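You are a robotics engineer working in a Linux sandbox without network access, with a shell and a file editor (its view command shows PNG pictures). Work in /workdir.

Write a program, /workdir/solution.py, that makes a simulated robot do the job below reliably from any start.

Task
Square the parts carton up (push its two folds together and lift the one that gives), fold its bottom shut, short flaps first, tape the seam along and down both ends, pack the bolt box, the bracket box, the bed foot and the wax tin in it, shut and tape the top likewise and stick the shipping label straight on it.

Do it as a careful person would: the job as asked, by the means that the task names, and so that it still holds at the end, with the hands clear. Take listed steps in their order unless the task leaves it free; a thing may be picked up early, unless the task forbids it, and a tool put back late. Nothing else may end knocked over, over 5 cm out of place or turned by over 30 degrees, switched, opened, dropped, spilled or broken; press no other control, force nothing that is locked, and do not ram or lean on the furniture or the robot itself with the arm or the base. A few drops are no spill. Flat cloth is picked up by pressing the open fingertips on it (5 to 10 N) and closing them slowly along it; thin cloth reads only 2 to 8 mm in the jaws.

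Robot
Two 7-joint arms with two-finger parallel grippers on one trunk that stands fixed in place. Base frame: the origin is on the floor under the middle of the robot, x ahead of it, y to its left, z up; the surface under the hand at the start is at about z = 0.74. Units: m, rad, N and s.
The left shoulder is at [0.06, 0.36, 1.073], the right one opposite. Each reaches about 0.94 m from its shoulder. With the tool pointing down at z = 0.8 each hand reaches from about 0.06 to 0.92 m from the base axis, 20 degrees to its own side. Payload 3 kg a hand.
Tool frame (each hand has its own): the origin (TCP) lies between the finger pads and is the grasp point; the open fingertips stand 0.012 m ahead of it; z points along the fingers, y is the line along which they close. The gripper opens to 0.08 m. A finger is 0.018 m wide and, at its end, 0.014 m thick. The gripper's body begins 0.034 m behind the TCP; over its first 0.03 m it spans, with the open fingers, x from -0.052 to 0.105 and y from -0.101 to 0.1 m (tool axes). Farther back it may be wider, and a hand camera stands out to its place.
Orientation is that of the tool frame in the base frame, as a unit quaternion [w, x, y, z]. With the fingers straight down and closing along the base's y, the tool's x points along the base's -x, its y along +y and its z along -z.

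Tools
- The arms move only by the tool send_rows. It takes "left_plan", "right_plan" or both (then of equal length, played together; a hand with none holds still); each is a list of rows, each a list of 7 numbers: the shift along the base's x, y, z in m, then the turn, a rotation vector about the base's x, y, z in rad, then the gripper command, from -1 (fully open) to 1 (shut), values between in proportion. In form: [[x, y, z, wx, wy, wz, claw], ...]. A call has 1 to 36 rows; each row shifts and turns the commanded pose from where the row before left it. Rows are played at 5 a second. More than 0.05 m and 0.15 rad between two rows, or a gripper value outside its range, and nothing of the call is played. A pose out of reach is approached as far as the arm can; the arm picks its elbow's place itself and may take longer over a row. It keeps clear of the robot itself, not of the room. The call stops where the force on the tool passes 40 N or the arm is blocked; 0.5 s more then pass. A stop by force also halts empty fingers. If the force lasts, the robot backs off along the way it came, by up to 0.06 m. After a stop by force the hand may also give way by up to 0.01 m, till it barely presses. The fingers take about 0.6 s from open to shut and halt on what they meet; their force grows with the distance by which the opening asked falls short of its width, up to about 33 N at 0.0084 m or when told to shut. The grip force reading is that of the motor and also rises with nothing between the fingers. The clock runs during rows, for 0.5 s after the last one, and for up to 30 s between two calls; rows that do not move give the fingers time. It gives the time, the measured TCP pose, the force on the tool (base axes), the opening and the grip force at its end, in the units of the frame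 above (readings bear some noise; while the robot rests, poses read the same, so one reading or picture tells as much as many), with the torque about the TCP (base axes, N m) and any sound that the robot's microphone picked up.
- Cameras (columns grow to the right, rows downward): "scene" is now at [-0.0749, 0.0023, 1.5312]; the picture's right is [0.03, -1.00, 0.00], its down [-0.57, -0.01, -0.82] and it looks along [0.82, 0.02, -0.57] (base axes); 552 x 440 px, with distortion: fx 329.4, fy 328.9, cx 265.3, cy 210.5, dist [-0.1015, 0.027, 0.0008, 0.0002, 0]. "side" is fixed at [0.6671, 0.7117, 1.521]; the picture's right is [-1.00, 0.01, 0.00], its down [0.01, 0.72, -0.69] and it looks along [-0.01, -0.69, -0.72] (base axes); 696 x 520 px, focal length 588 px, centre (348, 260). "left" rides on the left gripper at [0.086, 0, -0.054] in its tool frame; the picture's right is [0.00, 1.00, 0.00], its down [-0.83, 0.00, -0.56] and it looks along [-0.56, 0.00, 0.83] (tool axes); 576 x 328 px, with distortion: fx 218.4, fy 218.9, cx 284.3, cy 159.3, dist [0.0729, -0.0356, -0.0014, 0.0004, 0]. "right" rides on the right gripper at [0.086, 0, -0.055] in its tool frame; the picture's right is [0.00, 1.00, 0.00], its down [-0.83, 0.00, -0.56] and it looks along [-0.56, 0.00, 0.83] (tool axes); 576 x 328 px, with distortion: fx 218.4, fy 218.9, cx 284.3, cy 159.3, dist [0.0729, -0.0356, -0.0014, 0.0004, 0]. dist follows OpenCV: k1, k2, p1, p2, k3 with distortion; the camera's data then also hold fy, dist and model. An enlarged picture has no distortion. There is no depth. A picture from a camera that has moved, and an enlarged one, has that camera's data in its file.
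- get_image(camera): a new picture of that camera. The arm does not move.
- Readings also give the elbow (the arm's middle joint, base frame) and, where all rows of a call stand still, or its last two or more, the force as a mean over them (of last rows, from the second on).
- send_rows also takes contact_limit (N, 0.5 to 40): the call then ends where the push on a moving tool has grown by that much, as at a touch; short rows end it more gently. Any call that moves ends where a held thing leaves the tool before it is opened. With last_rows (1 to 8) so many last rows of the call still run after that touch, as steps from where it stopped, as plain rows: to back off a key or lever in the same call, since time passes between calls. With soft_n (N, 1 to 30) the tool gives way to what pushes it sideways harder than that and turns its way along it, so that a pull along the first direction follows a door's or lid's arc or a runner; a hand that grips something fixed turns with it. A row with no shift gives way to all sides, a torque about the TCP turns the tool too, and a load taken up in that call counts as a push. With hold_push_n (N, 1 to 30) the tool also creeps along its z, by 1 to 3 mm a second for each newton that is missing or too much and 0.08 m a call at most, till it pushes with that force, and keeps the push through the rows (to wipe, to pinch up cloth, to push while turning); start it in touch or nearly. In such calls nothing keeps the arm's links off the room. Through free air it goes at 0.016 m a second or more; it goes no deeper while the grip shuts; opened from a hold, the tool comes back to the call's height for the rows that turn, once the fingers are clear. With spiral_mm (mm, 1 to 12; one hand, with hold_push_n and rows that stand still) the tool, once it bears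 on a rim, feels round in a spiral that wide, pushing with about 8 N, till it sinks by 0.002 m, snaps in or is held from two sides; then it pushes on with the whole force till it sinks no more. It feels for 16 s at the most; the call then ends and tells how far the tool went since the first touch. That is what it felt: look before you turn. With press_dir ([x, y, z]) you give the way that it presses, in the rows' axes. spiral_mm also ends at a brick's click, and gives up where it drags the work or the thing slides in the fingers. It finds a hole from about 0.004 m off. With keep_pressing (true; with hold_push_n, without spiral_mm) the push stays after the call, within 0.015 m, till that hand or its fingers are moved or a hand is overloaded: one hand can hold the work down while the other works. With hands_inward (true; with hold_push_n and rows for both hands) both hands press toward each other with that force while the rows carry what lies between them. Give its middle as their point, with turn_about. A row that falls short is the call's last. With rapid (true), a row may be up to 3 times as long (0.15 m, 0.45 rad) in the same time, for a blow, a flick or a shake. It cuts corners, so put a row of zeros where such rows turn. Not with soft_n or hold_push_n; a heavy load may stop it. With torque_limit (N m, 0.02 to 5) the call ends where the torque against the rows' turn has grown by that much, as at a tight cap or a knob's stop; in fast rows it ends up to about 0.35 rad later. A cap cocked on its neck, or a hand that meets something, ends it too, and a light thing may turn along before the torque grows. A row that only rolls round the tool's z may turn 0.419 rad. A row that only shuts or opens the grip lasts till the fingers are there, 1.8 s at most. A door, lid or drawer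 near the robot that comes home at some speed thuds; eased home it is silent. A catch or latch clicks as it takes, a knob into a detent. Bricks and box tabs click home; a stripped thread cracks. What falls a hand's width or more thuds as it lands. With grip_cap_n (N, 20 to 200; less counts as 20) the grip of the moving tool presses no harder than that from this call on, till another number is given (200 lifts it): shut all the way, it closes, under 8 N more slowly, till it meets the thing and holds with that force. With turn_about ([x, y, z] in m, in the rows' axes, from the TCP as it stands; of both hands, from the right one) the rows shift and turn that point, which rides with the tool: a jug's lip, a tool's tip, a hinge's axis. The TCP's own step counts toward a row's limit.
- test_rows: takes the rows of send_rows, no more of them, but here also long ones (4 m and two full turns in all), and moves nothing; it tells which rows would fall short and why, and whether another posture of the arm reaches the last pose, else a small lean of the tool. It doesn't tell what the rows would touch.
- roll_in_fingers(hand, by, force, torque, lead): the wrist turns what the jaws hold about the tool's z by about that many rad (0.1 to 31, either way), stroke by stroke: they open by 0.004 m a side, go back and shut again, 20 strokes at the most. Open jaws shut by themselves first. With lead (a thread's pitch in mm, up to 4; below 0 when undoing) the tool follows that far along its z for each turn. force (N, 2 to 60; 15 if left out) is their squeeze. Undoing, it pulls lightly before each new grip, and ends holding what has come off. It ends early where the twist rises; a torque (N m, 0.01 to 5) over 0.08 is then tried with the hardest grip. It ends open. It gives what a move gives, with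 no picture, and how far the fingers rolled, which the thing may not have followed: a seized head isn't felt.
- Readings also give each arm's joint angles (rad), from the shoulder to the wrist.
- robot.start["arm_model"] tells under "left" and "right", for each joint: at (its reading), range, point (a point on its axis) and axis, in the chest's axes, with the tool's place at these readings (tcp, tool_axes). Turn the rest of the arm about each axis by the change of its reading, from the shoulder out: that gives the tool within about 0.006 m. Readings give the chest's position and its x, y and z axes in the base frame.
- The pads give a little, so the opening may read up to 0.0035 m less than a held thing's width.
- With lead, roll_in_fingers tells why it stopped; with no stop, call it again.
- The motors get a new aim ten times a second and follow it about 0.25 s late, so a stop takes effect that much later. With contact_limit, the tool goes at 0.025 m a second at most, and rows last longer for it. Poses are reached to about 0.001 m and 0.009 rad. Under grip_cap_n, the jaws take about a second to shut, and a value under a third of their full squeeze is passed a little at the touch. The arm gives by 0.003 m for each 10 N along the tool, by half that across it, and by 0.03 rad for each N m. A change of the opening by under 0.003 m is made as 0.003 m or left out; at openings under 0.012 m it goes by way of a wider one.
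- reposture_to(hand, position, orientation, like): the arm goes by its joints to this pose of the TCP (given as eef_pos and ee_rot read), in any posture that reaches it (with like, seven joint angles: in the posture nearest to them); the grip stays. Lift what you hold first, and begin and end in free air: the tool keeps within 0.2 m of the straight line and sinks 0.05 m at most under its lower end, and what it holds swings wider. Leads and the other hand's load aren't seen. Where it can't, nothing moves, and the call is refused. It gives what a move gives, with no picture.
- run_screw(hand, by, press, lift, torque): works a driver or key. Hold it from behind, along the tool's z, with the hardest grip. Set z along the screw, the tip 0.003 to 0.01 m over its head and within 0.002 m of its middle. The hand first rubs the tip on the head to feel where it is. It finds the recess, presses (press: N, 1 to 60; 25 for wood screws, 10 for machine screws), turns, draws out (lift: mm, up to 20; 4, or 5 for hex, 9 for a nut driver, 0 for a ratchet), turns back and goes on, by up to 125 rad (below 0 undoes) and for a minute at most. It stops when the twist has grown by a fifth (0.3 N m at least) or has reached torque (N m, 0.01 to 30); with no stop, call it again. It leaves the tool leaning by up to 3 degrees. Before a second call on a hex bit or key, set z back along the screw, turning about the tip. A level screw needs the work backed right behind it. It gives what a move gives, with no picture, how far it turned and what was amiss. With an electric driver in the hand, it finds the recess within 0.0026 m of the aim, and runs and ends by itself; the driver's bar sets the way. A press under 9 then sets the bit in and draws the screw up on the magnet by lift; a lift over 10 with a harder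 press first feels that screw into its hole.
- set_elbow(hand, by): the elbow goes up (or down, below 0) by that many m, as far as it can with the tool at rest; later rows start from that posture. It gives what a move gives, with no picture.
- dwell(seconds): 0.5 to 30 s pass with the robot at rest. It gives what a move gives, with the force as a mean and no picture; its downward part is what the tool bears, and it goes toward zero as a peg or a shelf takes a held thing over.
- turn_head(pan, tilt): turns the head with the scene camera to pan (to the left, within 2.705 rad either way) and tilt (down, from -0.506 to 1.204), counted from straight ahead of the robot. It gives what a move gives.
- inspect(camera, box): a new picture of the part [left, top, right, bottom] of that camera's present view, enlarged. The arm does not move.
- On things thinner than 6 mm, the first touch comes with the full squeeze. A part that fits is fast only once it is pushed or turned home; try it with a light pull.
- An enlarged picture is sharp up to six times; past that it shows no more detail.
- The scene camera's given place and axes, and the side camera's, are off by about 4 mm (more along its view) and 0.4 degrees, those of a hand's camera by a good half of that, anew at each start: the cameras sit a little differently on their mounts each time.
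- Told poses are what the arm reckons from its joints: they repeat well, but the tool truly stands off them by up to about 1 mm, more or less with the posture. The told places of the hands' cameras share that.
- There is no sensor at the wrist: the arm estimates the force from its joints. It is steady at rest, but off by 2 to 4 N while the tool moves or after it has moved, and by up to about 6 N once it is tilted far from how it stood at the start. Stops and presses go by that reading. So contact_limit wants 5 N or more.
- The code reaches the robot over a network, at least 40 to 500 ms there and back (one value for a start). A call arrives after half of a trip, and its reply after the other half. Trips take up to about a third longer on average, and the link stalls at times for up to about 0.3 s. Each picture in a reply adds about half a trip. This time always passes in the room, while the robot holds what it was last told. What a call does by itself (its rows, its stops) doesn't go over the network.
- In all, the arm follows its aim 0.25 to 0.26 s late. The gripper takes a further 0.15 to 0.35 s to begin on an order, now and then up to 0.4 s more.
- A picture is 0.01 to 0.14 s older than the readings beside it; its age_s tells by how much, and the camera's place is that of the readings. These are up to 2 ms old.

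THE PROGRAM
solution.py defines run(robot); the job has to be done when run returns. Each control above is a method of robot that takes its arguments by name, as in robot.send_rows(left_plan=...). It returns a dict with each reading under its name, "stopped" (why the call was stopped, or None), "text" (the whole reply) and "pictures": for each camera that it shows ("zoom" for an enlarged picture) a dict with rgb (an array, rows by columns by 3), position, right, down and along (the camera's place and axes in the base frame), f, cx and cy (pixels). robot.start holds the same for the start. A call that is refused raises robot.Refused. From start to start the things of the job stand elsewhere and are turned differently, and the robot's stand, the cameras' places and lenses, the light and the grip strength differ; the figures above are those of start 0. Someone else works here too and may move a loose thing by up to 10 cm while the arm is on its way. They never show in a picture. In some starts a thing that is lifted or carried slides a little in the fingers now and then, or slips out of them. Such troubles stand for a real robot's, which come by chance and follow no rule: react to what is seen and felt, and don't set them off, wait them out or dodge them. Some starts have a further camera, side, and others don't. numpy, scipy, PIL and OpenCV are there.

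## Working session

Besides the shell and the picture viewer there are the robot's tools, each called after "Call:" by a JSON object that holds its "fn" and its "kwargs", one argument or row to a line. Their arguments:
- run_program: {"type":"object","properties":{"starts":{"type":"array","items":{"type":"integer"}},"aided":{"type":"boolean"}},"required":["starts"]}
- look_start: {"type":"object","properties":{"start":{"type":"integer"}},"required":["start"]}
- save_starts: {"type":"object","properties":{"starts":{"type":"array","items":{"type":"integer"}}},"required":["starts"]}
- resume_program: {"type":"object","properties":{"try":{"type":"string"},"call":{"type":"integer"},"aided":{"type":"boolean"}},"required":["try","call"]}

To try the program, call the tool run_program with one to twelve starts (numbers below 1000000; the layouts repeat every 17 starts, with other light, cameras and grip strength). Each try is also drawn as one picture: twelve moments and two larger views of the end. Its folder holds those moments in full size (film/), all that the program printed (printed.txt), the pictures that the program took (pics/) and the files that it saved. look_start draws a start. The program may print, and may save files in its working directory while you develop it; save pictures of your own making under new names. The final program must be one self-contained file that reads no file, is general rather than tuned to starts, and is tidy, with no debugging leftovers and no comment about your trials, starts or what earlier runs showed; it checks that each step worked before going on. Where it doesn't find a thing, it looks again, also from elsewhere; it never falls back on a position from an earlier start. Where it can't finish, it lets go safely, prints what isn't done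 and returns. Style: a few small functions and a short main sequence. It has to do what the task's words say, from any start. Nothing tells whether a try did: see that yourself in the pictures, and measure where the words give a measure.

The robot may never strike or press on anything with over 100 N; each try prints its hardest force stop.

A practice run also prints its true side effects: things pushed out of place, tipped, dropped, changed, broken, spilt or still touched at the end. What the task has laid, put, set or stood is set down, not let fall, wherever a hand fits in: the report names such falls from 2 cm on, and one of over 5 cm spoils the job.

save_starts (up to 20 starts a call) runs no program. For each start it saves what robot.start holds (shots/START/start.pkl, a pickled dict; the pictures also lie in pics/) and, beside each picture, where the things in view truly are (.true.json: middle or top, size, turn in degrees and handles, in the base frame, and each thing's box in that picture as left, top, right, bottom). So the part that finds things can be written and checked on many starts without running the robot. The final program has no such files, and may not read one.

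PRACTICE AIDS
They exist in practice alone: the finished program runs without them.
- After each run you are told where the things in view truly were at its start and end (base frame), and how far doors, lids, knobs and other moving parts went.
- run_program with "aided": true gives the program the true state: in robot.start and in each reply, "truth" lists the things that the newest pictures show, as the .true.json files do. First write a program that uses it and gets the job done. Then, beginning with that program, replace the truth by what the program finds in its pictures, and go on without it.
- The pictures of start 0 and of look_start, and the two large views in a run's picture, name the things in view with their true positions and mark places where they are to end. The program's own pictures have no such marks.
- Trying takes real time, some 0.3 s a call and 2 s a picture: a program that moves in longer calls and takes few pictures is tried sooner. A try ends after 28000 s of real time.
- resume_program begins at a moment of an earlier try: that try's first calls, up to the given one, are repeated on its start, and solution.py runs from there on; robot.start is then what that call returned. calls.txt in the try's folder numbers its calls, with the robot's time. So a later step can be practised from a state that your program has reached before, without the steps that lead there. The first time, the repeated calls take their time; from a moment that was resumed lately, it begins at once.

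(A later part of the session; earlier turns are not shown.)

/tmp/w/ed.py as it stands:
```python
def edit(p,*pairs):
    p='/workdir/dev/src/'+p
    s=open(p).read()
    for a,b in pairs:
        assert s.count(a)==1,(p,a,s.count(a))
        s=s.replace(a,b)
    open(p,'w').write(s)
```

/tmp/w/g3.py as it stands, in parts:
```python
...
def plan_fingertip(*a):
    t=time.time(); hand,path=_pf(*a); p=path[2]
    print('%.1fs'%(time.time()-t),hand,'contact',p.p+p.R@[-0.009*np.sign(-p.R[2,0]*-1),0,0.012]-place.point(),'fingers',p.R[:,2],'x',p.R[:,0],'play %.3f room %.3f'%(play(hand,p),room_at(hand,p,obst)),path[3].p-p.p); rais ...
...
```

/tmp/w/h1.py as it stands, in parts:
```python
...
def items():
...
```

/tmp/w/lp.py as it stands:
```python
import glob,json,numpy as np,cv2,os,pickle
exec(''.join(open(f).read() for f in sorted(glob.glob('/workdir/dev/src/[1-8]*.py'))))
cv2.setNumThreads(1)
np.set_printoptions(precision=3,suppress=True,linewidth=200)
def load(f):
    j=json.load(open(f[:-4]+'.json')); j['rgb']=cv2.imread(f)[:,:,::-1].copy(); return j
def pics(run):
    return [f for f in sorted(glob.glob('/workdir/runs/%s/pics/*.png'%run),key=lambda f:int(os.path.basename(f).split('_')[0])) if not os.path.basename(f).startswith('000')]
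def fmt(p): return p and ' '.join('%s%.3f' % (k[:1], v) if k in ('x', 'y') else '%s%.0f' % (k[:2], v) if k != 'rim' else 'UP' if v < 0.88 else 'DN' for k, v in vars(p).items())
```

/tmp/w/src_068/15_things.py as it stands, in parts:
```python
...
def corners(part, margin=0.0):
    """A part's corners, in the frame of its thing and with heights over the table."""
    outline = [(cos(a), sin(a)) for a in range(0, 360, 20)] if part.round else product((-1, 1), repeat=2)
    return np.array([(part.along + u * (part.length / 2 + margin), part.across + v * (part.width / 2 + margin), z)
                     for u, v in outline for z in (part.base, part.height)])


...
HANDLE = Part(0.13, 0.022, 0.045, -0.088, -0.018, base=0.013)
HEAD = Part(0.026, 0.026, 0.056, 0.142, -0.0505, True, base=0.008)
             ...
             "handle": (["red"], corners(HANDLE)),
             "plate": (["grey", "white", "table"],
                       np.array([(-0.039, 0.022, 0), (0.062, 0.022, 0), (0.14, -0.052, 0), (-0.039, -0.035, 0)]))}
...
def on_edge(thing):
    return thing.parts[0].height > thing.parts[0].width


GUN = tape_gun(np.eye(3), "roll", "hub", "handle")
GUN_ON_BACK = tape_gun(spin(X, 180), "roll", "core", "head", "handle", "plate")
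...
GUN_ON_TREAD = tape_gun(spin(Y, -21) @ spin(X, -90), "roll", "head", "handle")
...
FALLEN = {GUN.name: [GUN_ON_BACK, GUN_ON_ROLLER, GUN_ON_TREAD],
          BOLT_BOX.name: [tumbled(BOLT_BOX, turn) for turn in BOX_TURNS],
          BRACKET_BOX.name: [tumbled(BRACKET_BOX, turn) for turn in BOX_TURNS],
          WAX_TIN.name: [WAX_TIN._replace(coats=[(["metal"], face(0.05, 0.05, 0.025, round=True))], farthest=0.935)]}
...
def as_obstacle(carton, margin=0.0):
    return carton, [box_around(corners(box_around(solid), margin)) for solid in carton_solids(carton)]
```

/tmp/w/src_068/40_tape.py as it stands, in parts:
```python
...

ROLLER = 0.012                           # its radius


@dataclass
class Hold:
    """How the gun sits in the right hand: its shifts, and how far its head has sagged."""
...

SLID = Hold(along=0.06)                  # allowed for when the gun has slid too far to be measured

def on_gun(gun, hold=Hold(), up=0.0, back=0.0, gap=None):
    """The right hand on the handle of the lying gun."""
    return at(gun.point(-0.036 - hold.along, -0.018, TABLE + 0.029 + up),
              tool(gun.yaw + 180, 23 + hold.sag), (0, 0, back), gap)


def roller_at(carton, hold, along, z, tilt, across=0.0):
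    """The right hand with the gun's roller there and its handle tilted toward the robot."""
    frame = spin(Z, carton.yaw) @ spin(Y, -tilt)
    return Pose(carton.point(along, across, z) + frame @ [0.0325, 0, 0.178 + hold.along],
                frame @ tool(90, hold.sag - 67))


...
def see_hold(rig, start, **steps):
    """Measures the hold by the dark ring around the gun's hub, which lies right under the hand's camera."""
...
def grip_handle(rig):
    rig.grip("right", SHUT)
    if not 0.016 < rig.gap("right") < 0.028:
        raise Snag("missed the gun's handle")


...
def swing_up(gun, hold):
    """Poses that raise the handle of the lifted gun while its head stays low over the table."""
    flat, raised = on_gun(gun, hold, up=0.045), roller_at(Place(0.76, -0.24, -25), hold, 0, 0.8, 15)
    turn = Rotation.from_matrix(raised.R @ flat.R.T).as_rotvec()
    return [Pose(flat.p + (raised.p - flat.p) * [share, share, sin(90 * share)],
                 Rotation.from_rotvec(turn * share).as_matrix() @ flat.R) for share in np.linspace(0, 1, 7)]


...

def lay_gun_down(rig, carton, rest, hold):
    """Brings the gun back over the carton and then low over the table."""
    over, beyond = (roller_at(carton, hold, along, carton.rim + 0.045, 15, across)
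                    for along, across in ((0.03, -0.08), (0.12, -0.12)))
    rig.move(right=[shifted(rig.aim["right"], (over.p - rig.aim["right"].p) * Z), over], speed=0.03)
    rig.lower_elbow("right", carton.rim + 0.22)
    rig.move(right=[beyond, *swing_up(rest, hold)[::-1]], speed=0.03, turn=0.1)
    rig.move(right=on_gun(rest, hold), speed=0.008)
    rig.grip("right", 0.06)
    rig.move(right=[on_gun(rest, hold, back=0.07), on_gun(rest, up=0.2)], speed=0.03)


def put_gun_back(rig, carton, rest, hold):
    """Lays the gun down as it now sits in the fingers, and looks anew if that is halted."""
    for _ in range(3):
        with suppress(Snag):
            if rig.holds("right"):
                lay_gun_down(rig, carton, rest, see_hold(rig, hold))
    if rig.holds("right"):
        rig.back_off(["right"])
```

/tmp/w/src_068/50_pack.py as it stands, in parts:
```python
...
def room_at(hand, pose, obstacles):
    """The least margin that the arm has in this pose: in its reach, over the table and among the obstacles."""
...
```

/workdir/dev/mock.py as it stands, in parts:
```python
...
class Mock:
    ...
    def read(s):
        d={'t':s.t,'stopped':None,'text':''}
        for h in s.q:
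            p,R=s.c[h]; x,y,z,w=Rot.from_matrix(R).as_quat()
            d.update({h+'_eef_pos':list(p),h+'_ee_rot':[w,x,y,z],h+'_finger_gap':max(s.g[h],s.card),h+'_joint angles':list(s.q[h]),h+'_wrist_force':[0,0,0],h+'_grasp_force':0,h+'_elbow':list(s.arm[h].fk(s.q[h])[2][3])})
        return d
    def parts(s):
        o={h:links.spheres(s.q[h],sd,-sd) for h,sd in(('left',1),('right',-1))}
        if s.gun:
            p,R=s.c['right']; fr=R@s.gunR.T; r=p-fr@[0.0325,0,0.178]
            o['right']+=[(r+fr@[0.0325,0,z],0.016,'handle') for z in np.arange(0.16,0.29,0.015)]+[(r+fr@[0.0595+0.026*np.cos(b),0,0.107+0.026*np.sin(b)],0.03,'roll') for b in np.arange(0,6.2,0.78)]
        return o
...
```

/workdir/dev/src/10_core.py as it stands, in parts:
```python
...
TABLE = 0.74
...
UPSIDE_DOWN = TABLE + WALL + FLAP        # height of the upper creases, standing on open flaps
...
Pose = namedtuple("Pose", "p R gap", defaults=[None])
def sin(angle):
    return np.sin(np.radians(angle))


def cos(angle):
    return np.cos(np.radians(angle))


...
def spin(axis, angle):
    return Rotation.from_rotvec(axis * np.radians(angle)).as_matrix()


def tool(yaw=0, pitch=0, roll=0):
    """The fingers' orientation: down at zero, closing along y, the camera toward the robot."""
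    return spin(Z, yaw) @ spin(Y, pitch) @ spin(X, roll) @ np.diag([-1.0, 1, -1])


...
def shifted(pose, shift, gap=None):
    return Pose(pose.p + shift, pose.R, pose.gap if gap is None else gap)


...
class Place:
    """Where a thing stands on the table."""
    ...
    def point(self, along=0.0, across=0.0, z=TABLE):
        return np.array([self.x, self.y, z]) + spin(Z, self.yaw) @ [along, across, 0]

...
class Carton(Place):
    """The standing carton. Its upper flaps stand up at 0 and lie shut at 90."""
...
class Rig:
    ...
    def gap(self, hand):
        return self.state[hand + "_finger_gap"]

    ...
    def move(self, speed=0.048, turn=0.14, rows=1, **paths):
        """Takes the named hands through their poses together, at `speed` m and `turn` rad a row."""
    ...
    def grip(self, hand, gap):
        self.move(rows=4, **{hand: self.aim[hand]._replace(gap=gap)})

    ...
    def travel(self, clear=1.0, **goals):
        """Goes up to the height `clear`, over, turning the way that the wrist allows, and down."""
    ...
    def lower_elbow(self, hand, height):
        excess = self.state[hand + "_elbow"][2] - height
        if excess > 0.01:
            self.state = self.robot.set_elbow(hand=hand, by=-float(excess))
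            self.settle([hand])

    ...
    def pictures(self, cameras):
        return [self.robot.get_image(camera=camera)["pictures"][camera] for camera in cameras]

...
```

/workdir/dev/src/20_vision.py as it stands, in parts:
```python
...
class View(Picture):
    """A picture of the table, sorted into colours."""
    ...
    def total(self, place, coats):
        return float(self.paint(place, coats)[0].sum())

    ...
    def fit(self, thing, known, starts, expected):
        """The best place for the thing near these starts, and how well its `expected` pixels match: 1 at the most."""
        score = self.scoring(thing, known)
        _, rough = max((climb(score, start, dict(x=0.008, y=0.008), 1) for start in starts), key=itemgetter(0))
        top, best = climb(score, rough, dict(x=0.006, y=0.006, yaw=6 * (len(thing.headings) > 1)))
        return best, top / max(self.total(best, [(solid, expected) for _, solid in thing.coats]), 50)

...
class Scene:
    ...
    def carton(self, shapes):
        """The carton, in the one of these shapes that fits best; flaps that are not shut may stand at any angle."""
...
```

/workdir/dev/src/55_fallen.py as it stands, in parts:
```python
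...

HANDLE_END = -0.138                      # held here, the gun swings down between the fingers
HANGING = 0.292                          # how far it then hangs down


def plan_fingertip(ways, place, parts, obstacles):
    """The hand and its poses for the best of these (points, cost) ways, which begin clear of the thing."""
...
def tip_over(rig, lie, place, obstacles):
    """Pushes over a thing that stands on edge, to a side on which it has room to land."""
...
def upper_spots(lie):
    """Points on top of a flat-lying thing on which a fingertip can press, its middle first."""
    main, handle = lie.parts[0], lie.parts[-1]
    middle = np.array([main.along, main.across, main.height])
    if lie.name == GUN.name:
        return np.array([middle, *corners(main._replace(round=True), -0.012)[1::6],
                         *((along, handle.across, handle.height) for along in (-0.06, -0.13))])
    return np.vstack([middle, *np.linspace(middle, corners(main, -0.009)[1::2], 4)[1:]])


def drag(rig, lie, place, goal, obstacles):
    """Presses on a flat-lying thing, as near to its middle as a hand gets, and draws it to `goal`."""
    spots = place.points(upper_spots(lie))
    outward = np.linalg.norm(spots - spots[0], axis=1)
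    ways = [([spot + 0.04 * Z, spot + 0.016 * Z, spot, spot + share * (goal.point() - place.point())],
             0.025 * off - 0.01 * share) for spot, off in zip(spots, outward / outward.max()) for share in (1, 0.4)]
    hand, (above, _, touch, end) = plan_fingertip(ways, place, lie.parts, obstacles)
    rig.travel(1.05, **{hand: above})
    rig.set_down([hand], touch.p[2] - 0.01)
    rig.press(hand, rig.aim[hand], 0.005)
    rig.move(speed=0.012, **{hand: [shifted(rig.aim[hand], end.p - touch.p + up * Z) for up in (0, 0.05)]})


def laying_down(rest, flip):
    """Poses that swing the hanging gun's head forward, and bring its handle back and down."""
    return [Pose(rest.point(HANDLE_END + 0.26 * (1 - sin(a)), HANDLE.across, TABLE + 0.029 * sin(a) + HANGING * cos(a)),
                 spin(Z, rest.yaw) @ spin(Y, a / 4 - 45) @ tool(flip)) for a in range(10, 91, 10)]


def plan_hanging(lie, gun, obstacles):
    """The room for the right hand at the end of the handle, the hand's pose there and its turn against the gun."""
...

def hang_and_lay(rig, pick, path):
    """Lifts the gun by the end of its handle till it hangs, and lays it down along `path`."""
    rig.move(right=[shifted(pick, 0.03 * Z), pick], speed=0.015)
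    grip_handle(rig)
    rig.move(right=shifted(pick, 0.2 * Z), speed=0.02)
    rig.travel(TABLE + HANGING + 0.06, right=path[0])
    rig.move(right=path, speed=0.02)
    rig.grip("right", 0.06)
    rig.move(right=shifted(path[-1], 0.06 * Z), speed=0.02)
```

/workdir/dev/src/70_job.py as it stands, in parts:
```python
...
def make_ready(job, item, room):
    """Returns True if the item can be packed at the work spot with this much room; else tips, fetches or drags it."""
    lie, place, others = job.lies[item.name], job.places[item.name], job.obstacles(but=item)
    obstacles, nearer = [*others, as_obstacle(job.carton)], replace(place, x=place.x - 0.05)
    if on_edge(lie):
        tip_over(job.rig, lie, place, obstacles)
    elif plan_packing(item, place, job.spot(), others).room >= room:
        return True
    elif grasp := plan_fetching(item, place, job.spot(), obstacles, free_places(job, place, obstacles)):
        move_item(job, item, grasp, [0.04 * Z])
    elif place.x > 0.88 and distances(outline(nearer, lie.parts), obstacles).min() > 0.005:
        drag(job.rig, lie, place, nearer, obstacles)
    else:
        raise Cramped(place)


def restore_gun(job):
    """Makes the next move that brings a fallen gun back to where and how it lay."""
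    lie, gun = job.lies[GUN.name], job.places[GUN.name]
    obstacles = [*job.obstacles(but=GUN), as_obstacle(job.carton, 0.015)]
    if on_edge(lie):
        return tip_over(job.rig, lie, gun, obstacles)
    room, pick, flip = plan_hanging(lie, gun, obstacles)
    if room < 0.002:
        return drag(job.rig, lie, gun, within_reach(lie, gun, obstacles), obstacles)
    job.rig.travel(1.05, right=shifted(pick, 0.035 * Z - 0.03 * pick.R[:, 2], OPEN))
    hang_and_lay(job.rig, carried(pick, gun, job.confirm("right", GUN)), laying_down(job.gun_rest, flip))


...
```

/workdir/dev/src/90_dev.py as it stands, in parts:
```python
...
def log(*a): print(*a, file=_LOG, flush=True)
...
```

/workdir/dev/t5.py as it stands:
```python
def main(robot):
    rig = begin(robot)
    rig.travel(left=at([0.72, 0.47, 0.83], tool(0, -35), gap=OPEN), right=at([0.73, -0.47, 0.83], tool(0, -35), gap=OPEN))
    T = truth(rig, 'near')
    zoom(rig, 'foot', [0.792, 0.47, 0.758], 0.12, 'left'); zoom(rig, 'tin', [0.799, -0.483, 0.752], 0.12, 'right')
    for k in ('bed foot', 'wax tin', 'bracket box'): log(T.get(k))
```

```bash
cd /workdir; python /tmp/w/f5.py 241 233 239; cat > /tmp/w/g1.py <<'E'
exec(open('/tmp/w/lp.py').read())
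for w in (GUN,*FALLEN[GUN.name]):
    for p in w.parts: print([round(float(x),3) for x in p])
    print()
E
python /tmp/w/g1.py
```

```text
241 157 x0.695 y0.164 ya-15 DN lo90 sh95 | None [['0.01'], ['0.30'], ['0.07', '0.07'], ['0.23', '0.21', '0.09']]
241 160 x0.693 y0.168 ya-14 DN lo90 sh95 | None [[], [], ['0.02'], ['0.01']]
241 164 x0.693 y0.165 ya-14 DN lo90 sh95 | None [[], [], ['0.02'], ['0.00']]
241 167 x0.697 y0.164 ya-14 DN lo90 sh95 | None [['0.03'], ['0.16'], ['0.00', '0.00'], ['0.06', '0.06']]
241 170 x0.695 y0.164 ya-14 DN lo90 sh95 | None [['0.00'], ['0.22'], ['0.07', '0.08', '0.07'], ['0.36', '0.10', '0.07']]
233 168 x0.652 y0.045 ya-48 DN lo90 sh95 | (3, 'x0.962 y-0.165 ya150') [['0.06'], [], ['0.06', '0.00', '0.11'], ['0.51', '0.06', '0.51']]
233 172 x0.652 y0.046 ya-48 DN lo90 sh95 | (3, 'x0.960 y-0.162 ya148') [['0.05'], ['0.09'], ['0.12', '0.01', '0.15'], ['0.50', '0.08', '0.50']]
233 175 x0.653 y0.046 ya-48 DN lo90 sh95 | (3, 'x0.960 y-0.163 ya147') [['0.13'], ['0.11'], ['0.17', '0.17', '0.01'], ['0.55', '0.54', '0.00']]
233 182 x0.647 y0.163 ya-45 DN lo90 sh95 | (3, 'x0.963 y-0.165 ya150') [['0.05'], [], ['0.06', '0.00', '0.06'], ['0.51', '0.01', '0.51']]
233 185 x0.647 y0.165 ya-44 DN lo90 sh95 | (3, 'x0.960 y-0.162 ya147') [['0.05'], ['0.10'], ['0.11', '0.12', '0.15'], ['0.50', '0.50', '0.08']]
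239 140 x0.662 y0.054 ya-47 DN lo90 sh95 | None [['0.04', '0.03'], ['0.03'], ['0.10', '0.03', '0.01'], ['0.07', '0.08', '0.15']]
239 143 x0.662 y0.053 ya-46 DN lo90 sh95 | (1, 'x0.878 y-0.069 ya14') [['0.08'], ['0.41', '0.04'], ['0.00', '0.05'], ['0.13', '0.02']]
239 146 x0.664 y0.053 ya-48 DN lo90 sh95 | (1, 'x0.882 y-0.071 ya14') [['0.09'], ['0.36'], ['0.14', '0.00'], ['0.19', '0.01']]
[0.106, 0.104, 0.056, 0.035, 0.009, 0.0, 0.008]
[0.079, 0.103, 0.056, 0.115, -0.012, 0.0, 0.008]
[0.13, 0.022, 0.045, -0.088, -0.018, 0.0, 0.013]

[0.106, 0.104, 0.048, 0.035, -0.009, 0.0, 0.0]
[0.079, 0.103, 0.048, 0.115, 0.012, 0.0, 0.0]
[0.13, 0.022, 0.043, -0.088, 0.018, 0.0, 0.011]

[0.105, 0.048, 0.113, 0.034, -0.032, 0.0, 0.007]
[0.089, 0.048, 0.095, 0.115, -0.032, 0.0, 0.0]
[0.132, 0.032, 0.038, -0.085, -0.029, 0.0, 0.001]

[0.106, 0.048, 0.105, 0.036, 0.032, 0.0, 0.0]
[0.042, 0.048, 0.159, 0.106, 0.032, 0.0, 0.038]
[0.129, 0.032, 0.067, -0.089, 0.029, 0.0, 0.0]
```

View /tmp/a.png

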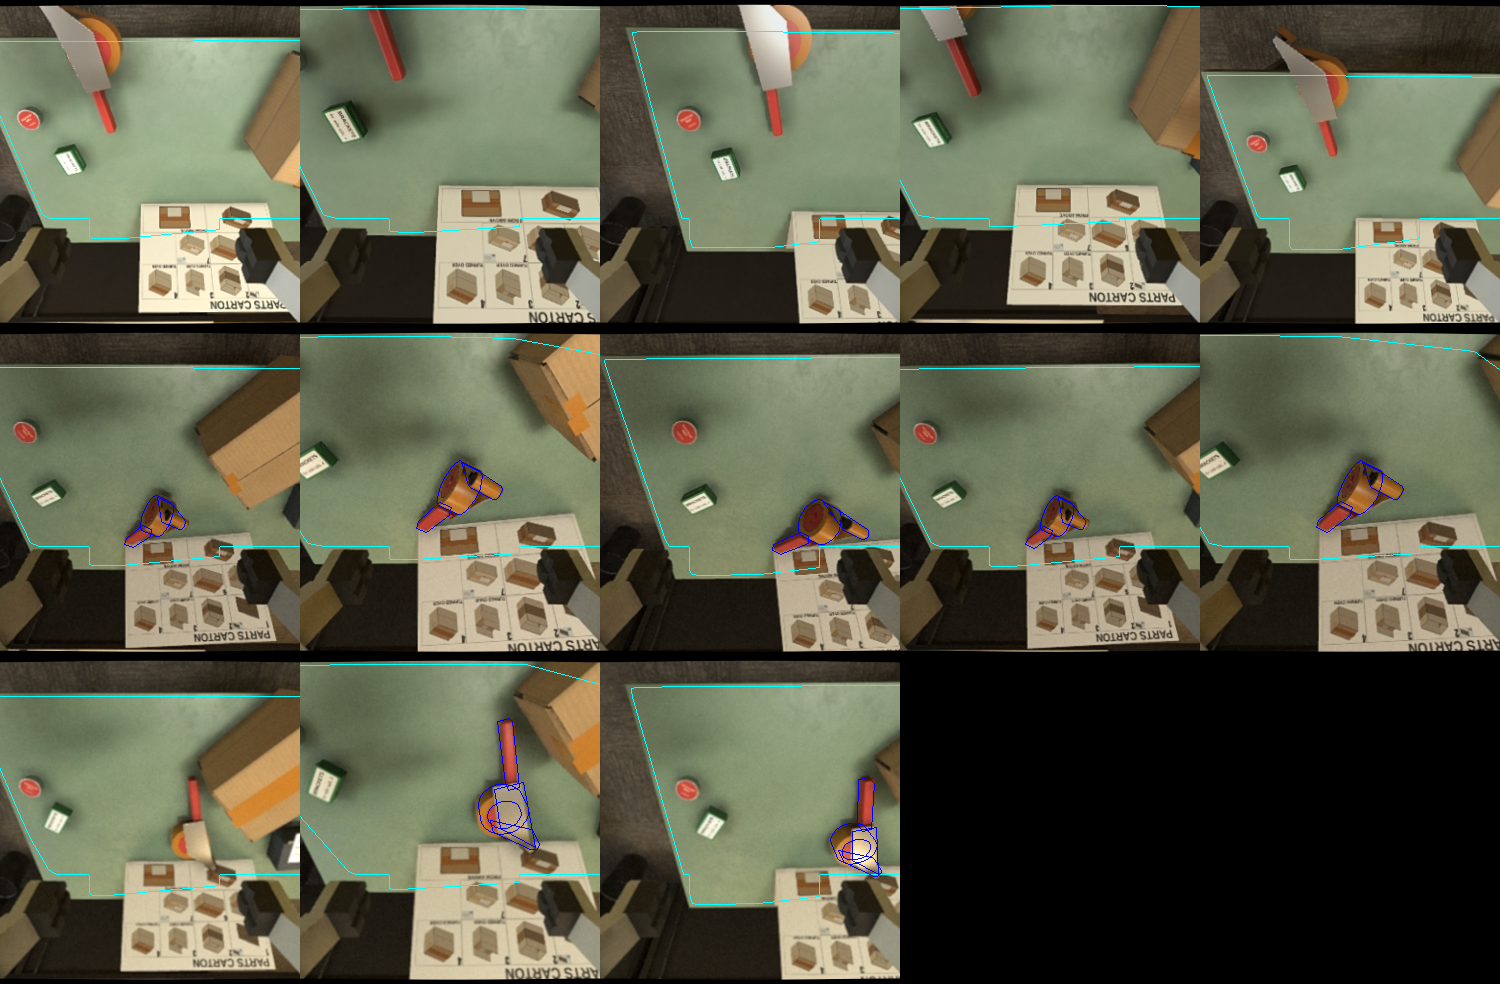

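```bash
cd /workdir; cat > /tmp/w/g2.py <<'E'
exec(open('/tmp/w/lp.py').read())
import time
c=Carton(0.652,0.046,-47,UPSIDE_DOWN,90,95); obst=[as_obstacle(c,0.015)]
place=Place(0.96,-0.163,148); lie=GUN_ON_TREAD
for k in 0,1:
  part=lie.parts[k]
  for side in 1,-1:
    push=part.height-0.013
    arc = [(-part.width * cos(a) + push * sin(a) - 0.012, part.width * sin(a) + push * cos(a)) for a in (0, 20, 40, 58)]
    beside = arc[0][0] - 0.017
    path = [(beside, part.height + 0.035), (beside, push), *arc, (arc[-1][0], push + 0.07)]
    pts=[place.point(part.along, part.across + side * (part.width / 2 + across), TABLE + height) for across, height in path]
    try:
        h,p=plan_fingertip([(pts,0)],place,lie.parts,obst); print(k,side,pts[1],pts[-2],h,p[0].R[:,2],min(room_at(h,q,obst) for q in p))
    except Cramped: print(k,side,pts[1],pts[-2],'cramped')
spot=place.point(0.036,0.032,TABLE+0.105); print(spot)
try:
    h,p=plan_fingertip([([spot+0.04*Z,spot+0.016*Z,spot,spot-0.08*X],0)],place,lie.parts,obst); print(h,p[0].R[:,2],min(room_at(h,q,obst) for q in p))
except Cramped: print('cramped')
E
python /tmp/w/g2.py; ls runs | grep -c .; grep -l "hang_and_lay\|tip_over" runs/*/log.txt 2>/dev/null
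```

```text
0 1 [ 0.941 -0.126  0.832] [ 0.878 -0.226  0.829] cramped
0 -1 [ 0.885 -0.216  0.832] [ 0.947 -0.116  0.829] cramped
1 1 [ 0.881 -0.089  0.886] [ 0.794 -0.227  0.858] right [ 0.441  0.161 -0.883] 0.022058416310908397
1 -1 [ 0.825 -0.179  0.886] [ 0.911 -0.04   0.858] right [ 0.47   0.814 -0.342] 0.0029301797198068276
[ 0.913 -0.171  0.845]
right [ 0.415  0.718 -0.559] 0.017577011665614317
151
runs/055_start17/log.txt
runs/058_start36/log.txt
runs/058_start38/log.txt
runs/058_start39/log.txt
runs/061_start30/log.txt
runs/062_start43/log.txt
runs/062_start45/log.txt
runs/062_start46/log.txt
runs/062_start47/log.txt
runs/062_start50/log.txt
runs/062_start52/log.txt
```

```bash
cd /workdir; cat > /tmp/w/g3.py <<'E'
exec(open('/tmp/w/lp.py').read())
def pic(run,n): return load(glob.glob(f'/workdir/runs/{run}/pics/{n:03d}_*.png')[0])
for run,ns,pl in (('071_start239',(140,141,143,144,146,147),Place(0.88,-0.07,14)),('071_start241',(158,161,165,168,171),Place(0.591,-0.302,-170))):
  for n in ns:
    v=View(pic(run,n)); w=GUN_ON_BACK
    p,m=v.fit(w,v.known,[pl],v.whole)
    o='%s %d %s m%.2f'%(run[-3:],n,fmt(p),m)
    for k,nm in enumerate(("roll", "core", "head", "handle", "plate")):
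        def tot(im): return v.total(p,[(s,im if j==k else 0*im) for j,(_,s) in enumerate(w.coats)])
        a=tot(v.whole); kn=tot(v.known)
        sh={c:tot(v.shares[c].astype(np.float32))/max(a,1) for c in v.shares}
        o+=' | %s %d/%d '%(nm,kn,a)+','.join('%s%.1f'%(c[:2],x) for c,x in sh.items() if x>0.15)
    print(o)
E
python /tmp/w/g3.py; cat /tmp/w/f3.py
```

```text
239 140 x0.888 y-0.072 ya4 m0.03 | roll 426/426 or0.3,br0.9 | core 70/70 re0.9 | head 307/307 or0.2,gr0.2,br0.7,me0.4 | handle 767/767 or0.6,br1.0 | plate 864/864 wh0.2,ta0.2,br0.5,me0.7
239 141 x0.882 y-0.069 ya13 m0.28 | roll 328/328 or0.6,br0.9 | core 63/63 re0.7,br0.3 | head 234/234 br0.7,me0.5 | handle 474/474 re0.8 | plate 886/886 br0.8,me0.9
239 143 x0.883 y-0.074 ya9 m0.11 | roll 865/865 or0.5,br0.9 | core 120/120 re0.9 | head 564/564 or0.3,gr0.2,br0.6,me0.4 | handle 1722/1722 br1.0 | plate 1688/1688 ta0.6,br0.2,me0.9
239 144 x0.878 y-0.071 ya13 m0.46 | roll 517/517 or0.7,br0.9 | core 147/147 re0.7,br0.2 | head 379/379 br0.7,me0.5 | handle 1019/1019 re0.8 | plate 1676/1676 wh0.3,br0.4,me0.9
239 146 x0.881 y-0.078 ya8 m0.27 | roll 713/713 or0.5,br0.9 | core 52/52 re1.0 | head 463/501 or0.3,gr0.2,br0.7,me0.3 | handle 507/1296 br1.0 | plate 1052/1086 wh0.6,bl0.6,br0.2,me0.2
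239 147 x0.882 y-0.071 ya13 m0.40 | roll 512/512 or0.6,br1.0 | core 74/74 re0.7,br0.3 | head 260/275 re0.2,br0.7,me0.4 | handle 809/809 re0.8 | plate 1032/1033 ta0.3,br0.6,me0.9
241 158 x0.595 y-0.303 ya-166 m0.30 | roll 342/791 or0.8,br1.0 | core 269/404 re0.7,br0.3 | head 0/517 gr0.4,br0.7,me0.5 | handle 637/637 re0.7,br0.2 | plate 1652/2699 gr0.3,ta0.4,br0.3,me1.0
241 161 x0.591 y-0.296 ya-170 m0.66 | roll 0/0  | core 0/0  | head 0/0  | handle 1403/1541 re0.8 | plate 0/65 gr1.0,me1.0
241 165 x0.595 y-0.300 ya-169 m0.45 | roll 364/790 br1.0 | core 304/449 re0.8,br0.2 | head 0/124 gr0.5,br0.6,me0.5 | handle 574/574 re0.8 | plate 2112/3247 wh0.8,me1.0
241 168 x0.594 y-0.300 ya-167 m0.41 | roll 208/344 or0.4,gr0.3,br0.7,me0.2 | core 1/43 gr0.7,br0.3,me0.8 | head 0/0  | handle 1100/1100 re0.8,br0.2 | plate 1086/1392 gr0.2,ta0.4,me1.0
241 171 x0.595 y-0.303 ya-167 m0.22 | roll 271/597 or0.8,br1.0 | core 247/307 re0.7,br0.3 | head 0/824 or0.3,gr0.2,br0.9,me0.4 | handle 470/470 re0.7,br0.2 | plate 1428/2106 gr0.3,ta0.3,br0.5,me0.9
# all ways on all saved two-camera looks: wrong ways, false finds, misses
import sys,glob,pickle,numpy as np,cv2,time,re
from multiprocessing import Pool
exec(''.join(open(f).read() for f in sorted(glob.glob('/workdir/dev/src/[1-8]*.py'))))
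cv2.setNumThreads(1)
def stages(step,tr):
    if step in('lay_out','gather'): return [FLAT]
    if step.startswith('pack'): return [Carton(0,0,0,UPRIGHT,*OPENED)]
    up=tr['parts carton']['centre'][2]<0.83 if 'parts carton' in tr else True
    return [Carton(0,0,0,UPRIGHT if up else UPSIDE_DOWN,*s) for s in (FOLDED,TAPED)]
def one(f):
    P,tr,hands,step=pickle.load(open(f,'rb'))
    if 'left' not in P or 'right' not in P or hands['left'][0][2]<1.1: return ''
    sc=Scene([P['left'],P['right']]); c=sc.carton(stages(step,tr))
    if not c: return f[14:]+' no carton\n'
    others=[(c,carton_solids(c))]; o=''
    for th in GUN,FEEDER,*ITEMS:
        ways=[th,*FALLEN.get(th.name,[])]; r=sc.thing(ways,others); x=tr.get(th.name)
        if r: others.append((r[1],[corners(p) for p in r[0].parts]))
        k=r and [w is r[0] for w in ways].index(True)
        inside=x is None or np.hypot(x['centre'][0]-c.x,x['centre'][1]-c.y)<0.08
        if th is FEEDER: continue
        if th is GUN:
            if not r or k or (x and x['tilt']>10): o+=' gun:%s true %s'%(r and (k,round(r[1].x,2),round(r[1].y,2),round(r[1].yaw)),x and (x['tilt'],x['yaw']))
        elif step=='tape' and inside: pass
        elif r and (inside or k or np.hypot(x['centre'][0]-r[1].x,x['centre'][1]-r[1].y)>0.015): o+=' %s:way%d at %.2f,%.2f true %s'%(th.name,k,r[1].x,r[1].y,x and (x['centre'],x['tilt']))
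        elif not r and not inside: o+=' %s:missed %s'%(th.name,x['centre'][:2])
    return o and f[14:]+o+'\n'
fs=sorted(f for g in sys.argv[1:] for f in glob.glob('/workdir/runs/'+g+'.pkl') if re.search('_(lay_out|gather|pack|tape)',f))
with Pool() as p: r=p.map(one,fs,1)
print(len(fs),'looks'); print(''.join(r))
```

```bash
cd /workdir; cat /tmp/w/ed.py; python - <<'E'
exec(open('/tmp/w/ed.py').read())
edit('15_things.py',('(["grey", "white", "table"],','(["metal", "white", "table"],'))
edit('55_fallen.py',
('''    main, handle = lie.parts[0], lie.parts[-1]
    middle = np.array([main.along, main.across, main.height])
    if lie.name == GUN.name:
        return np.array([middle, *corners(main._replace(round=True), -0.012)[1::6],
                         *((along, handle.across, handle.height) for along in (-0.06, -0.13))])
''','''    main, handle = lie.parts[0], lie.parts[-1]
    middle = np.array([main.along, main.across, main.height])
    if on_edge(lie):
        return middle[None]
    if lie.name == GUN.name:
        return np.array([middle, *corners(main._replace(round=True), -0.012)[1::6],
                         (HEAD.along, np.copysign(HEAD.across, handle.across), main.height),
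                         *((along, handle.across, handle.height) for along in (-0.06, -0.13))])
'''),
('''"""Points on top of a flat-lying thing on which''','''"""Points on top of a thing on which'''),
('''"""Presses on a flat-lying thing, as near''','''"""Presses on a thing, as near'''),
('''    outward = np.linalg.norm(spots - spots[0], axis=1)
''','''    outward = np.linalg.norm(spots - spots[0], axis=1) + 0.001
'''),
('''HANDLE_END = -0.138                      # held here, the gun swings down between the fingers
HANGING = 0.292                          # how far it then hangs down


''','''
'''),
('''def laying_down(rest, flip):
    """Poses that swing the hanging gun's head forward, and bring its handle back and down."""
    return [Pose(rest.point(HANDLE_END + 0.26 * (1 - sin(a)), HANDLE.across, TABLE + 0.029 * sin(a) + HANGING * cos(a)),
                 spin(Z, rest.yaw) @ spin(Y, a / 4 - 45) @ tool(flip)) for a in range(10, 91, 10)]


''',''),
('''def hang_and_lay(rig, pick, path):
    """Lifts the gun by the end of its handle till it hangs, and lays it down along `path`."""
    rig.move(right=[shifted(pick, 0.03 * Z), pick], speed=0.015)
    grip_handle(rig)
    rig.move(right=shifted(pick, 0.2 * Z), speed=0.02)
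    rig.travel(TABLE + HANGING + 0.06, right=path[0])
    rig.move(right=path, speed=0.02)
    rig.grip("right", 0.06)
    rig.move(right=shifted(path[-1], 0.06 * Z), speed=0.02)
''','''def hang_and_lay(rig, pick, rest, flip):
    """Lifts the gun by the end of its handle till it hangs, and lays it down at `rest`."""
    rig.move(right=[shifted(pick, 0.03 * Z), pick], speed=0.015)
    grip_handle(rig)
    rig.move(right=shifted(pick, 0.2 * Z), speed=0.02)
    rig.travel(TABLE + HANGING + 0.05, right=on_handle_end(rest, flip, 0.05, HANGING + 0.05, 25))
    lay_hanging(rig, rest, flip)
'''))
edit('40_tape.py',
('''ROLLER = 0.012                           # its radius
''','''ROLLER = 0.012                           # its radius
HANDLE_END = -0.138                      # held here, the gun swings down between the fingers
HANGING = 0.292                          # how far it then hangs down
'''),
('SLID = Hold(along=0.06) ','SLID = Hold(along=0.09) '),
('''def lay_gun_down(rig, carton, rest, hold):
    """Brings the gun back over the carton and then low over the table."""
    over, beyond = (roller_at(carton, hold, along, carton.rim + 0.045, 15, across)
                    for along, across in ((0.03, -0.08), (0.12, -0.12)))
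    rig.move(right=[shifted(rig.aim["right"], (over.p - rig.aim["right"].p) * Z), over], speed=0.03)
    rig.lower_elbow("right", carton.rim + 0.22)
    rig.move(right=[beyond, *swing_up(rest, hold)[::-1]], speed=0.03, turn=0.1)
    rig.move(right=on_gun(rest, hold), speed=0.008)
''','''def on_handle_end(rest, flip, ahead, height, pitch):
    return Pose(rest.point(HANDLE_END + ahead, HANDLE.across, TABLE + height),
                spin(Z, rest.yaw) @ spin(Y, pitch) @ tool(flip))


def lay_hanging(rig, rest, flip=180):
    """Pitches the hand till the hanging gun's head swings forward, then brings the handle back and down."""
    arc = [on_handle_end(rest, flip, 0.26 * (1 - sin(a)), 0.029 * sin(a) + HANGING * cos(a), a / 2 - 67)
           for a in range(10, 91, 10)]
    rig.move(right=[on_handle_end(rest, flip, 0.15, HANGING + 0.04, -62), *arc], speed=0.02)
    rig.grip("right", 0.06)
    rig.move(right=shifted(arc[-1], 0.06 * Z), speed=0.02)


def lay_gun_down(rig, carton, rest, hold):
    """Brings the gun back over the carton and then low over the table, minding how it sits in the fingers."""
    hold = see_hold(rig, hold)
    over, beyond = (roller_at(carton, hold, along, carton.rim + 0.045, 15, across)
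                    for along, across in ((0.03, -0.08), (0.12, -0.12)))
    rig.move(right=[shifted(rig.aim["right"], (over.p - rig.aim["right"].p) * Z), over], speed=0.03)
    rig.lower_elbow("right", carton.rim + 0.22)
    rig.move(right=[beyond, shifted(swing_up(rest, hold)[-1], (0.06 - hold.along) * Z)], speed=0.03, turn=0.1)
    hold = see_hold(rig, hold)
    if hold.along > 0.04:
        return lay_hanging(rig, rest)
    rig.move(right=swing_up(rest, hold)[::-1], speed=0.03, turn=0.1)
    rig.move(right=on_gun(rest, hold), speed=0.008)
'''),
('lay_gun_down(rig, carton, rest, see_hold(rig, hold))','lay_gun_down(rig, carton, rest, hold)'))
edit('70_job.py',
('''    if on_edge(lie):
        return tip_over(job.rig, lie, gun, obstacles)
    room, pick, flip = plan_hanging(lie, gun, obstacles)
    if room < 0.002:
''','''    if on_edge(lie):
        with suppress(Cramped):
            return tip_over(job.rig, lie, gun, obstacles)
    room, pick, flip = plan_hanging(lie, gun, obstacles)
    if room < 0.002 or on_edge(lie):
'''),
('laying_down(job.gun_rest, flip))','job.gun_rest, flip)'))
E
sed -n 1,5p dev/src/55_fallen.py; python /tmp/w/f5.py 241 233 239; cat dev/mk; python /tmp/w/f3.py '064_start5[345]/L*' '062_start4[3567]/L*' | tail -30
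```

```text
def edit(p,*pairs):
    p='/workdir/dev/src/'+p
    s=open(p).read()
    for a,b in pairs:
        assert s.count(a)==1,(p,a,s.count(a))
        s=s.replace(a,b)
    open(p,'w').write(s)


# ---------------------------------------------------------------- things that have fallen


241 157 x0.695 y0.164 ya-15 DN lo90 sh95 | (1, 'x0.597 y-0.302 ya-166') [['0.01'], ['0.43'], ['0.07', '0.07'], ['0.23', '0.21', '0.09']]
241 160 x0.693 y0.168 ya-14 DN lo90 sh95 | None [[], [], ['0.02'], ['0.01']]
241 164 x0.693 y0.165 ya-14 DN lo90 sh95 | None [[], [], ['0.02'], ['0.00']]
241 167 x0.697 y0.164 ya-14 DN lo90 sh95 | None [['0.03'], ['0.20'], ['0.00', '0.00'], ['0.06', '0.06']]
241 170 x0.695 y0.164 ya-14 DN lo90 sh95 | (1, 'x0.596 y-0.303 ya-166') [['0.00'], ['0.41'], ['0.07', '0.08', '0.07'], ['0.36', '0.10', '0.07']]
233 168 x0.652 y0.045 ya-48 DN lo90 sh95 | (3, 'x0.962 y-0.165 ya150') [['0.06'], [], ['0.06', '0.00', '0.11'], ['0.51', '0.06', '0.51']]
233 172 x0.652 y0.046 ya-48 DN lo90 sh95 | (3, 'x0.960 y-0.162 ya148') [['0.05'], ['0.11'], ['0.12', '0.01', '0.15'], ['0.50', '0.08', '0.50']]
233 175 x0.653 y0.046 ya-48 DN lo90 sh95 | (3, 'x0.960 y-0.163 ya147') [['0.13'], ['0.11'], ['0.17', '0.17', '0.01'], ['0.55', '0.54', '0.00']]
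233 182 x0.647 y0.163 ya-45 DN lo90 sh95 | (3, 'x0.963 y-0.165 ya150') [['0.05'], [], ['0.06', '0.00', '0.06'], ['0.51', '0.01', '0.51']]
233 185 x0.647 y0.165 ya-44 DN lo90 sh95 | (3, 'x0.960 y-0.162 ya147') [['0.05'], ['0.12'], ['0.11', '0.12', '0.15'], ['0.50', '0.50', '0.08']]
239 140 x0.662 y0.054 ya-47 DN lo90 sh95 | (1, 'x0.881 y-0.073 ya12') [['0.04', '0.03'], ['0.51', '0.03'], ['0.10', '0.03', '0.01'], ['0.07', '0.08', '0.15']]
239 143 x0.662 y0.053 ya-46 DN lo90 sh95 | (1, 'x0.880 y-0.072 ya13') [['0.08'], ['0.72', '0.03'], ['0.00', '0.05'], ['0.13', '0.02']]
239 146 x0.664 y0.053 ya-48 DN lo90 sh95 | (1, 'x0.879 y-0.073 ya12') [['0.09'], ['0.65'], ['0.14', '0.00'], ['0.19', '0.01']]
#!/bin/bash
cd /workdir/dev; cat src/[1-8]*.py src/90_dev.py "$@" > ../solution.py; python3 -m py_compile ../solution.py
397 looks
```

```bash
cd /workdir; python - <<'E'
exec(open('/tmp/w/ed.py').read())
edit('55_fallen.py',
('''    rig.travel(TABLE + HANGING + 0.05, right=on_handle_end(rest, flip, 0.05, HANGING + 0.05, 25))
''',''),
('''that have fallen


''','''that have fallen

'''))
edit('40_tape.py',
('''def on_handle_end(rest, flip, ahead, height, pitch):
    return Pose(rest.point(HANDLE_END + ahead, HANDLE.across, TABLE + height),
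                spin(Z, rest.yaw) @ spin(Y, pitch) @ tool(flip))


''',''),
('''    arc = [on_handle_end(rest, flip, 0.26 * (1 - sin(a)), 0.029 * sin(a) + HANGING * cos(a), a / 2 - 67)
           for a in range(10, 91, 10)]
    rig.move(right=[on_handle_end(rest, flip, 0.15, HANGING + 0.04, -62), *arc], speed=0.02)
''','''    def hand(ahead, height, pitch):
        return Pose(rest.point(HANDLE_END + ahead, HANDLE.across, TABLE + height),
                    spin(Z, rest.yaw) @ spin(Y, pitch) @ tool(flip))

    arc = [hand(0.26 * (1 - sin(a)), 0.029 * sin(a) + HANGING * cos(a), a / 2 - 67) for a in range(10, 91, 10)]
    rig.travel(TABLE + HANGING + 0.05, right=hand(0.05, HANGING + 0.05, 25))
    rig.move(right=[hand(0.15, HANGING + 0.04, -62), *arc], speed=0.02)
'''),
('(0.06 - hold.along) * Z)]','0.06 * Z)]'),
('    if hold.along > 0.04:\n        return lay_hanging','    if hold is SLID:\n        return lay_hanging'))
E
cat > dev/t33.py <<'E'

FIRST=5; LAST=6
def snap(rig,tag):
    P=rig.pictures(['side' if 'side' in rig.robot.start['pictures'] else 'scene']); x=TRUTH.get(GUN.name); log(tag,'gap',rig.gap('right'),x and (x['centre'],x['yaw'],x['tilt']))
def prepare(job):
    rig=job.rig; job.gun_rest=Place(0.764,-0.271,10); job.astray.add(GUN.name)
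    put_gun_back(rig, Carton(0.66,0.045,-46,UPSIDE_DOWN,90,95), job.gun_rest, Hold())
E
sed -i "s/'side' if 'side' in rig.robot.start\['pictures'\] else 'scene'/'scene'/" dev/t33.py; dev/mk t33.py; grep -n . runs/071_start241/calls.txt | sed -n 112,116p
```

```text
112:112 265.3 s send_rows
113:113 267.2 s send_rows
114:114 268.8 s dwell
115:115 269.2 s get_image
116:116 272.7 s send_rows
```

Call:
{"fn": "resume_program", "kwargs": {
  "try": "071_start241",
  "call": 113,
  "aided": true
}}

```text
start 241: the program ran to its end; ended at 366 s after 34 calls; force stops 0; side effects: none; picture: runs/073_start241/film.png
truly, at the start (base frame, m): parts carton middle [0.715, 0.095, 0.742], turned -90.0 degrees; bolt box middle [0.756, 0.483, 0.756], turned 42.0 degrees; parts carton inside top [0.67, 0.095, 0.818], turned -90.0 degrees; bracket box middle [0.839, -0.41, 0.757], turned 16.0 degrees; bed foot middle [0.892, 0.223, 0.758], turned 115.0 degrees; wax tin middle [0.715, -0.484, 0.752], turned 119.0 degrees; shipping label middle [0.856, 0.33, 0.815], turned -90.0 degrees; parts carton back bottom flap middle [0.626, -0.055, 0.751], turned to 0.0 degrees (shut 90.0, open 0.0); parts carton back wall middle [0.715, -0.055, 0.751], turned to 178.0 degrees (shut 90.0, open 0.0); red tape gun middle [0.764, -0.271, 0.769], turned 10.0 degrees; parts carton back top flap middle [0.804, -0.055, 0.751], turned to 0.0 degrees (shut 90.0, open 0.0); parts carton front bottom flap middle [0.626, 0.095, 0.742], turned to 0.0 degrees (shut 90.0, open 0.0); parts carton left bottom flap middle [0.63, 0.13, 0.748], turned to 0.0 degrees (shut 90.0, open 0.0)
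truly, at the end (base frame, m): parts carton middle [0.605, -0.007, 0.866], turned -47.0 degrees; bolt box middle [0.756, 0.483, 0.756], turned 42.0 degrees; parts carton inside top [0.662, 0.046, 0.911], turned -47.0 degrees; bracket box middle [0.839, -0.41, 0.757], turned 16.0 degrees; bed foot middle [0.665, 0.34, 0.758], turned 158.0 degrees; wax tin middle [0.715, -0.484, 0.752], turned 119.0 degrees; shipping label middle [0.856, 0.33, 0.815], turned -90.0 degrees; parts carton right bottom flap middle [0.715, -0.01, 0.908], turned to 97.4 degrees (shut 90.0, open 0.0); parts carton left bottom flap middle [0.613, 0.096, 0.912], turned to 91.6 degrees (shut 90.0, open 0.0); parts carton left wall middle [0.588, 0.125, 0.866], turned to 87.5 degrees (shut 90.0, open 0.0); parts carton right wall middle [0.74, -0.039, 0.866], turned to 87.5 degrees (shut 90.0, open 0.0); parts carton front bottom flap middle [0.633, 0.019, 0.917], turned to 90.3 degrees (shut 90.0, open 0.0); parts carton back bottom flap middle [0.694, 0.067, 0.917], turned to 90.5 degrees (shut 90.0, open 0.0); parts carton back wall middle [0.722, 0.093, 0.866], turned to 92.5 degrees (shut 90.0, open 0.0); red tape gun middle [0.763, -0.271, 0.769], turned 10.0 degrees; parts carton left top flap middle [0.588, 0.125, 0.782], turned to 0.0 degrees (shut 90.0, open 0.0)
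truly, parts that move: parts carton back bottom flap turns from 90 (shut) to 0 (open) degrees: 0 at the start, -2.4 to 90.5 on the way, 90.5 at the end; parts carton back wall turns from 90 (shut) to 0 (open) degrees: 178 at the start, 45 to 178 on the way, 92.5 at the end; parts carton back top flap turns from 90 (shut) to 0 (open) degrees: 0 at the start, 0 to 1.7 on the way, 1.5 at the end; parts carton front bottom flap turns from 90 (shut) to 0 (open) degrees: 0 at the start, -1.5 to 90.4 on the way, 90.3 at the end; parts carton left bottom flap turns from 90 (shut) to 0 (open) degrees: 0 at the start, 0 to 158.2 on the way, 91.6 at the end; parts carton left wall turns from 90 (shut) to 0 (open) degrees: 2 at the start, 2 to 135.1 on the way, 87.5 at the end; parts carton left top flap turns from 90 (shut) to 0 (open) degrees: 0 at the start, 0 to 0 on the way, 0 at the end; parts carton front top flap turns from 90 (shut) to 0 (open) degrees: 0 at the start, 0 to 1.5 on the way, 0.6 at the end
```

```bash
cd /workdir; cat runs/073_start241/log.txt | cut -c1-200
```

```text
268.8 #2 L01 * x0.663 y0.043 ya-47 DN lo90 sh92
   hold al-2.3 ac0.0 up0.0 sag3.1 true al1.7 y-1.0 sag-0.6 gap 22.2 m0.98
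!  STOP lay_gun_down 1040 call 5 stopped in row 11 (right hand): the held thing left the tool; the commanded pose is now the measured one
.277.4 #5 lay_gun_down r F0,0,6 e0,0,0 g0.0
289.8 #10 L02 tape x0.663 y0.043 ya-47 DN lo90 sh94
   saw DN lo106 sh93 e1,0,-0.8
!  FALLEN red tape gun 0 2 x0.972 y-0.309 ya135
   seam 46 49 45 42 43 54 56 55 56 55
!  drag x0.972 y-0.309 ya135 x0.702 y-0.249 ya135
.303.3 #13 drag/pr r F-4,0,9 e0,0,5 g0.0
314.2 #17 L03 tape x0.663 y0.043 ya-47 DN lo90 sh94
   saw DN lo106 sh91 e0,-1,-1.2
!  FALLEN red tape gun 0 2 x0.712 y-0.250 ya136
   seam 45 49 51 51 51 55 55 56 57 55
323.2 #19 L04 tape* x0.663 y0.043 ya-47 DN lo90 sh92 | red tape gun 0.712,-0.249,0.769 y137 t0
   near red tape gun moved -3,6,0 e-3.1,4.6,-0.5
!  hang_and_lay x0.764 y-0.271 ya10
.328.0 #21 grip_handle/gr r F0,-2,0 e-2,1,-1 g22.0
.336.9 #23 lay_hanging/tr r F0,0,-7 e-1,1,-1 g21.9
.347.1 #25 lay_hanging r F-2,2,5 e-1,2,1 g21.9
.350.3 #26 lay_hanging/gr r F2,1,0 e-1,2,2 g60.0
357.8 #31 L05 tape x0.663 y0.043 ya-47 DN lo90 sh94
   saw DN lo106 sh91 e1,-1,-1.0
   seam 45 50 50 51 50 55 56 57 56 55
   saw DN lo90 sh95 e1,0,-0.9
   seam 45 48 50 51 51 55 56 56 56 55
364.4 #34 L06 tape* x0.663 y0.043 ya-47 DN lo90 sh94 | red tape gun 0.763,-0.271,0.769 y10 t0
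   tape_down_ends 47 46 45 42 74 72 72 71
DONE t=364
```

```bash
cd /workdir; python - <<'E'
exec(open('/tmp/w/ed.py').read())
edit('40_tape.py',('shifted(swing_up(rest, hold)[-1], 0.06 * Z)]','swing_up(rest, hold)[-1]]'))
E
dev/mk t33.py
```

```text
(no output)
```

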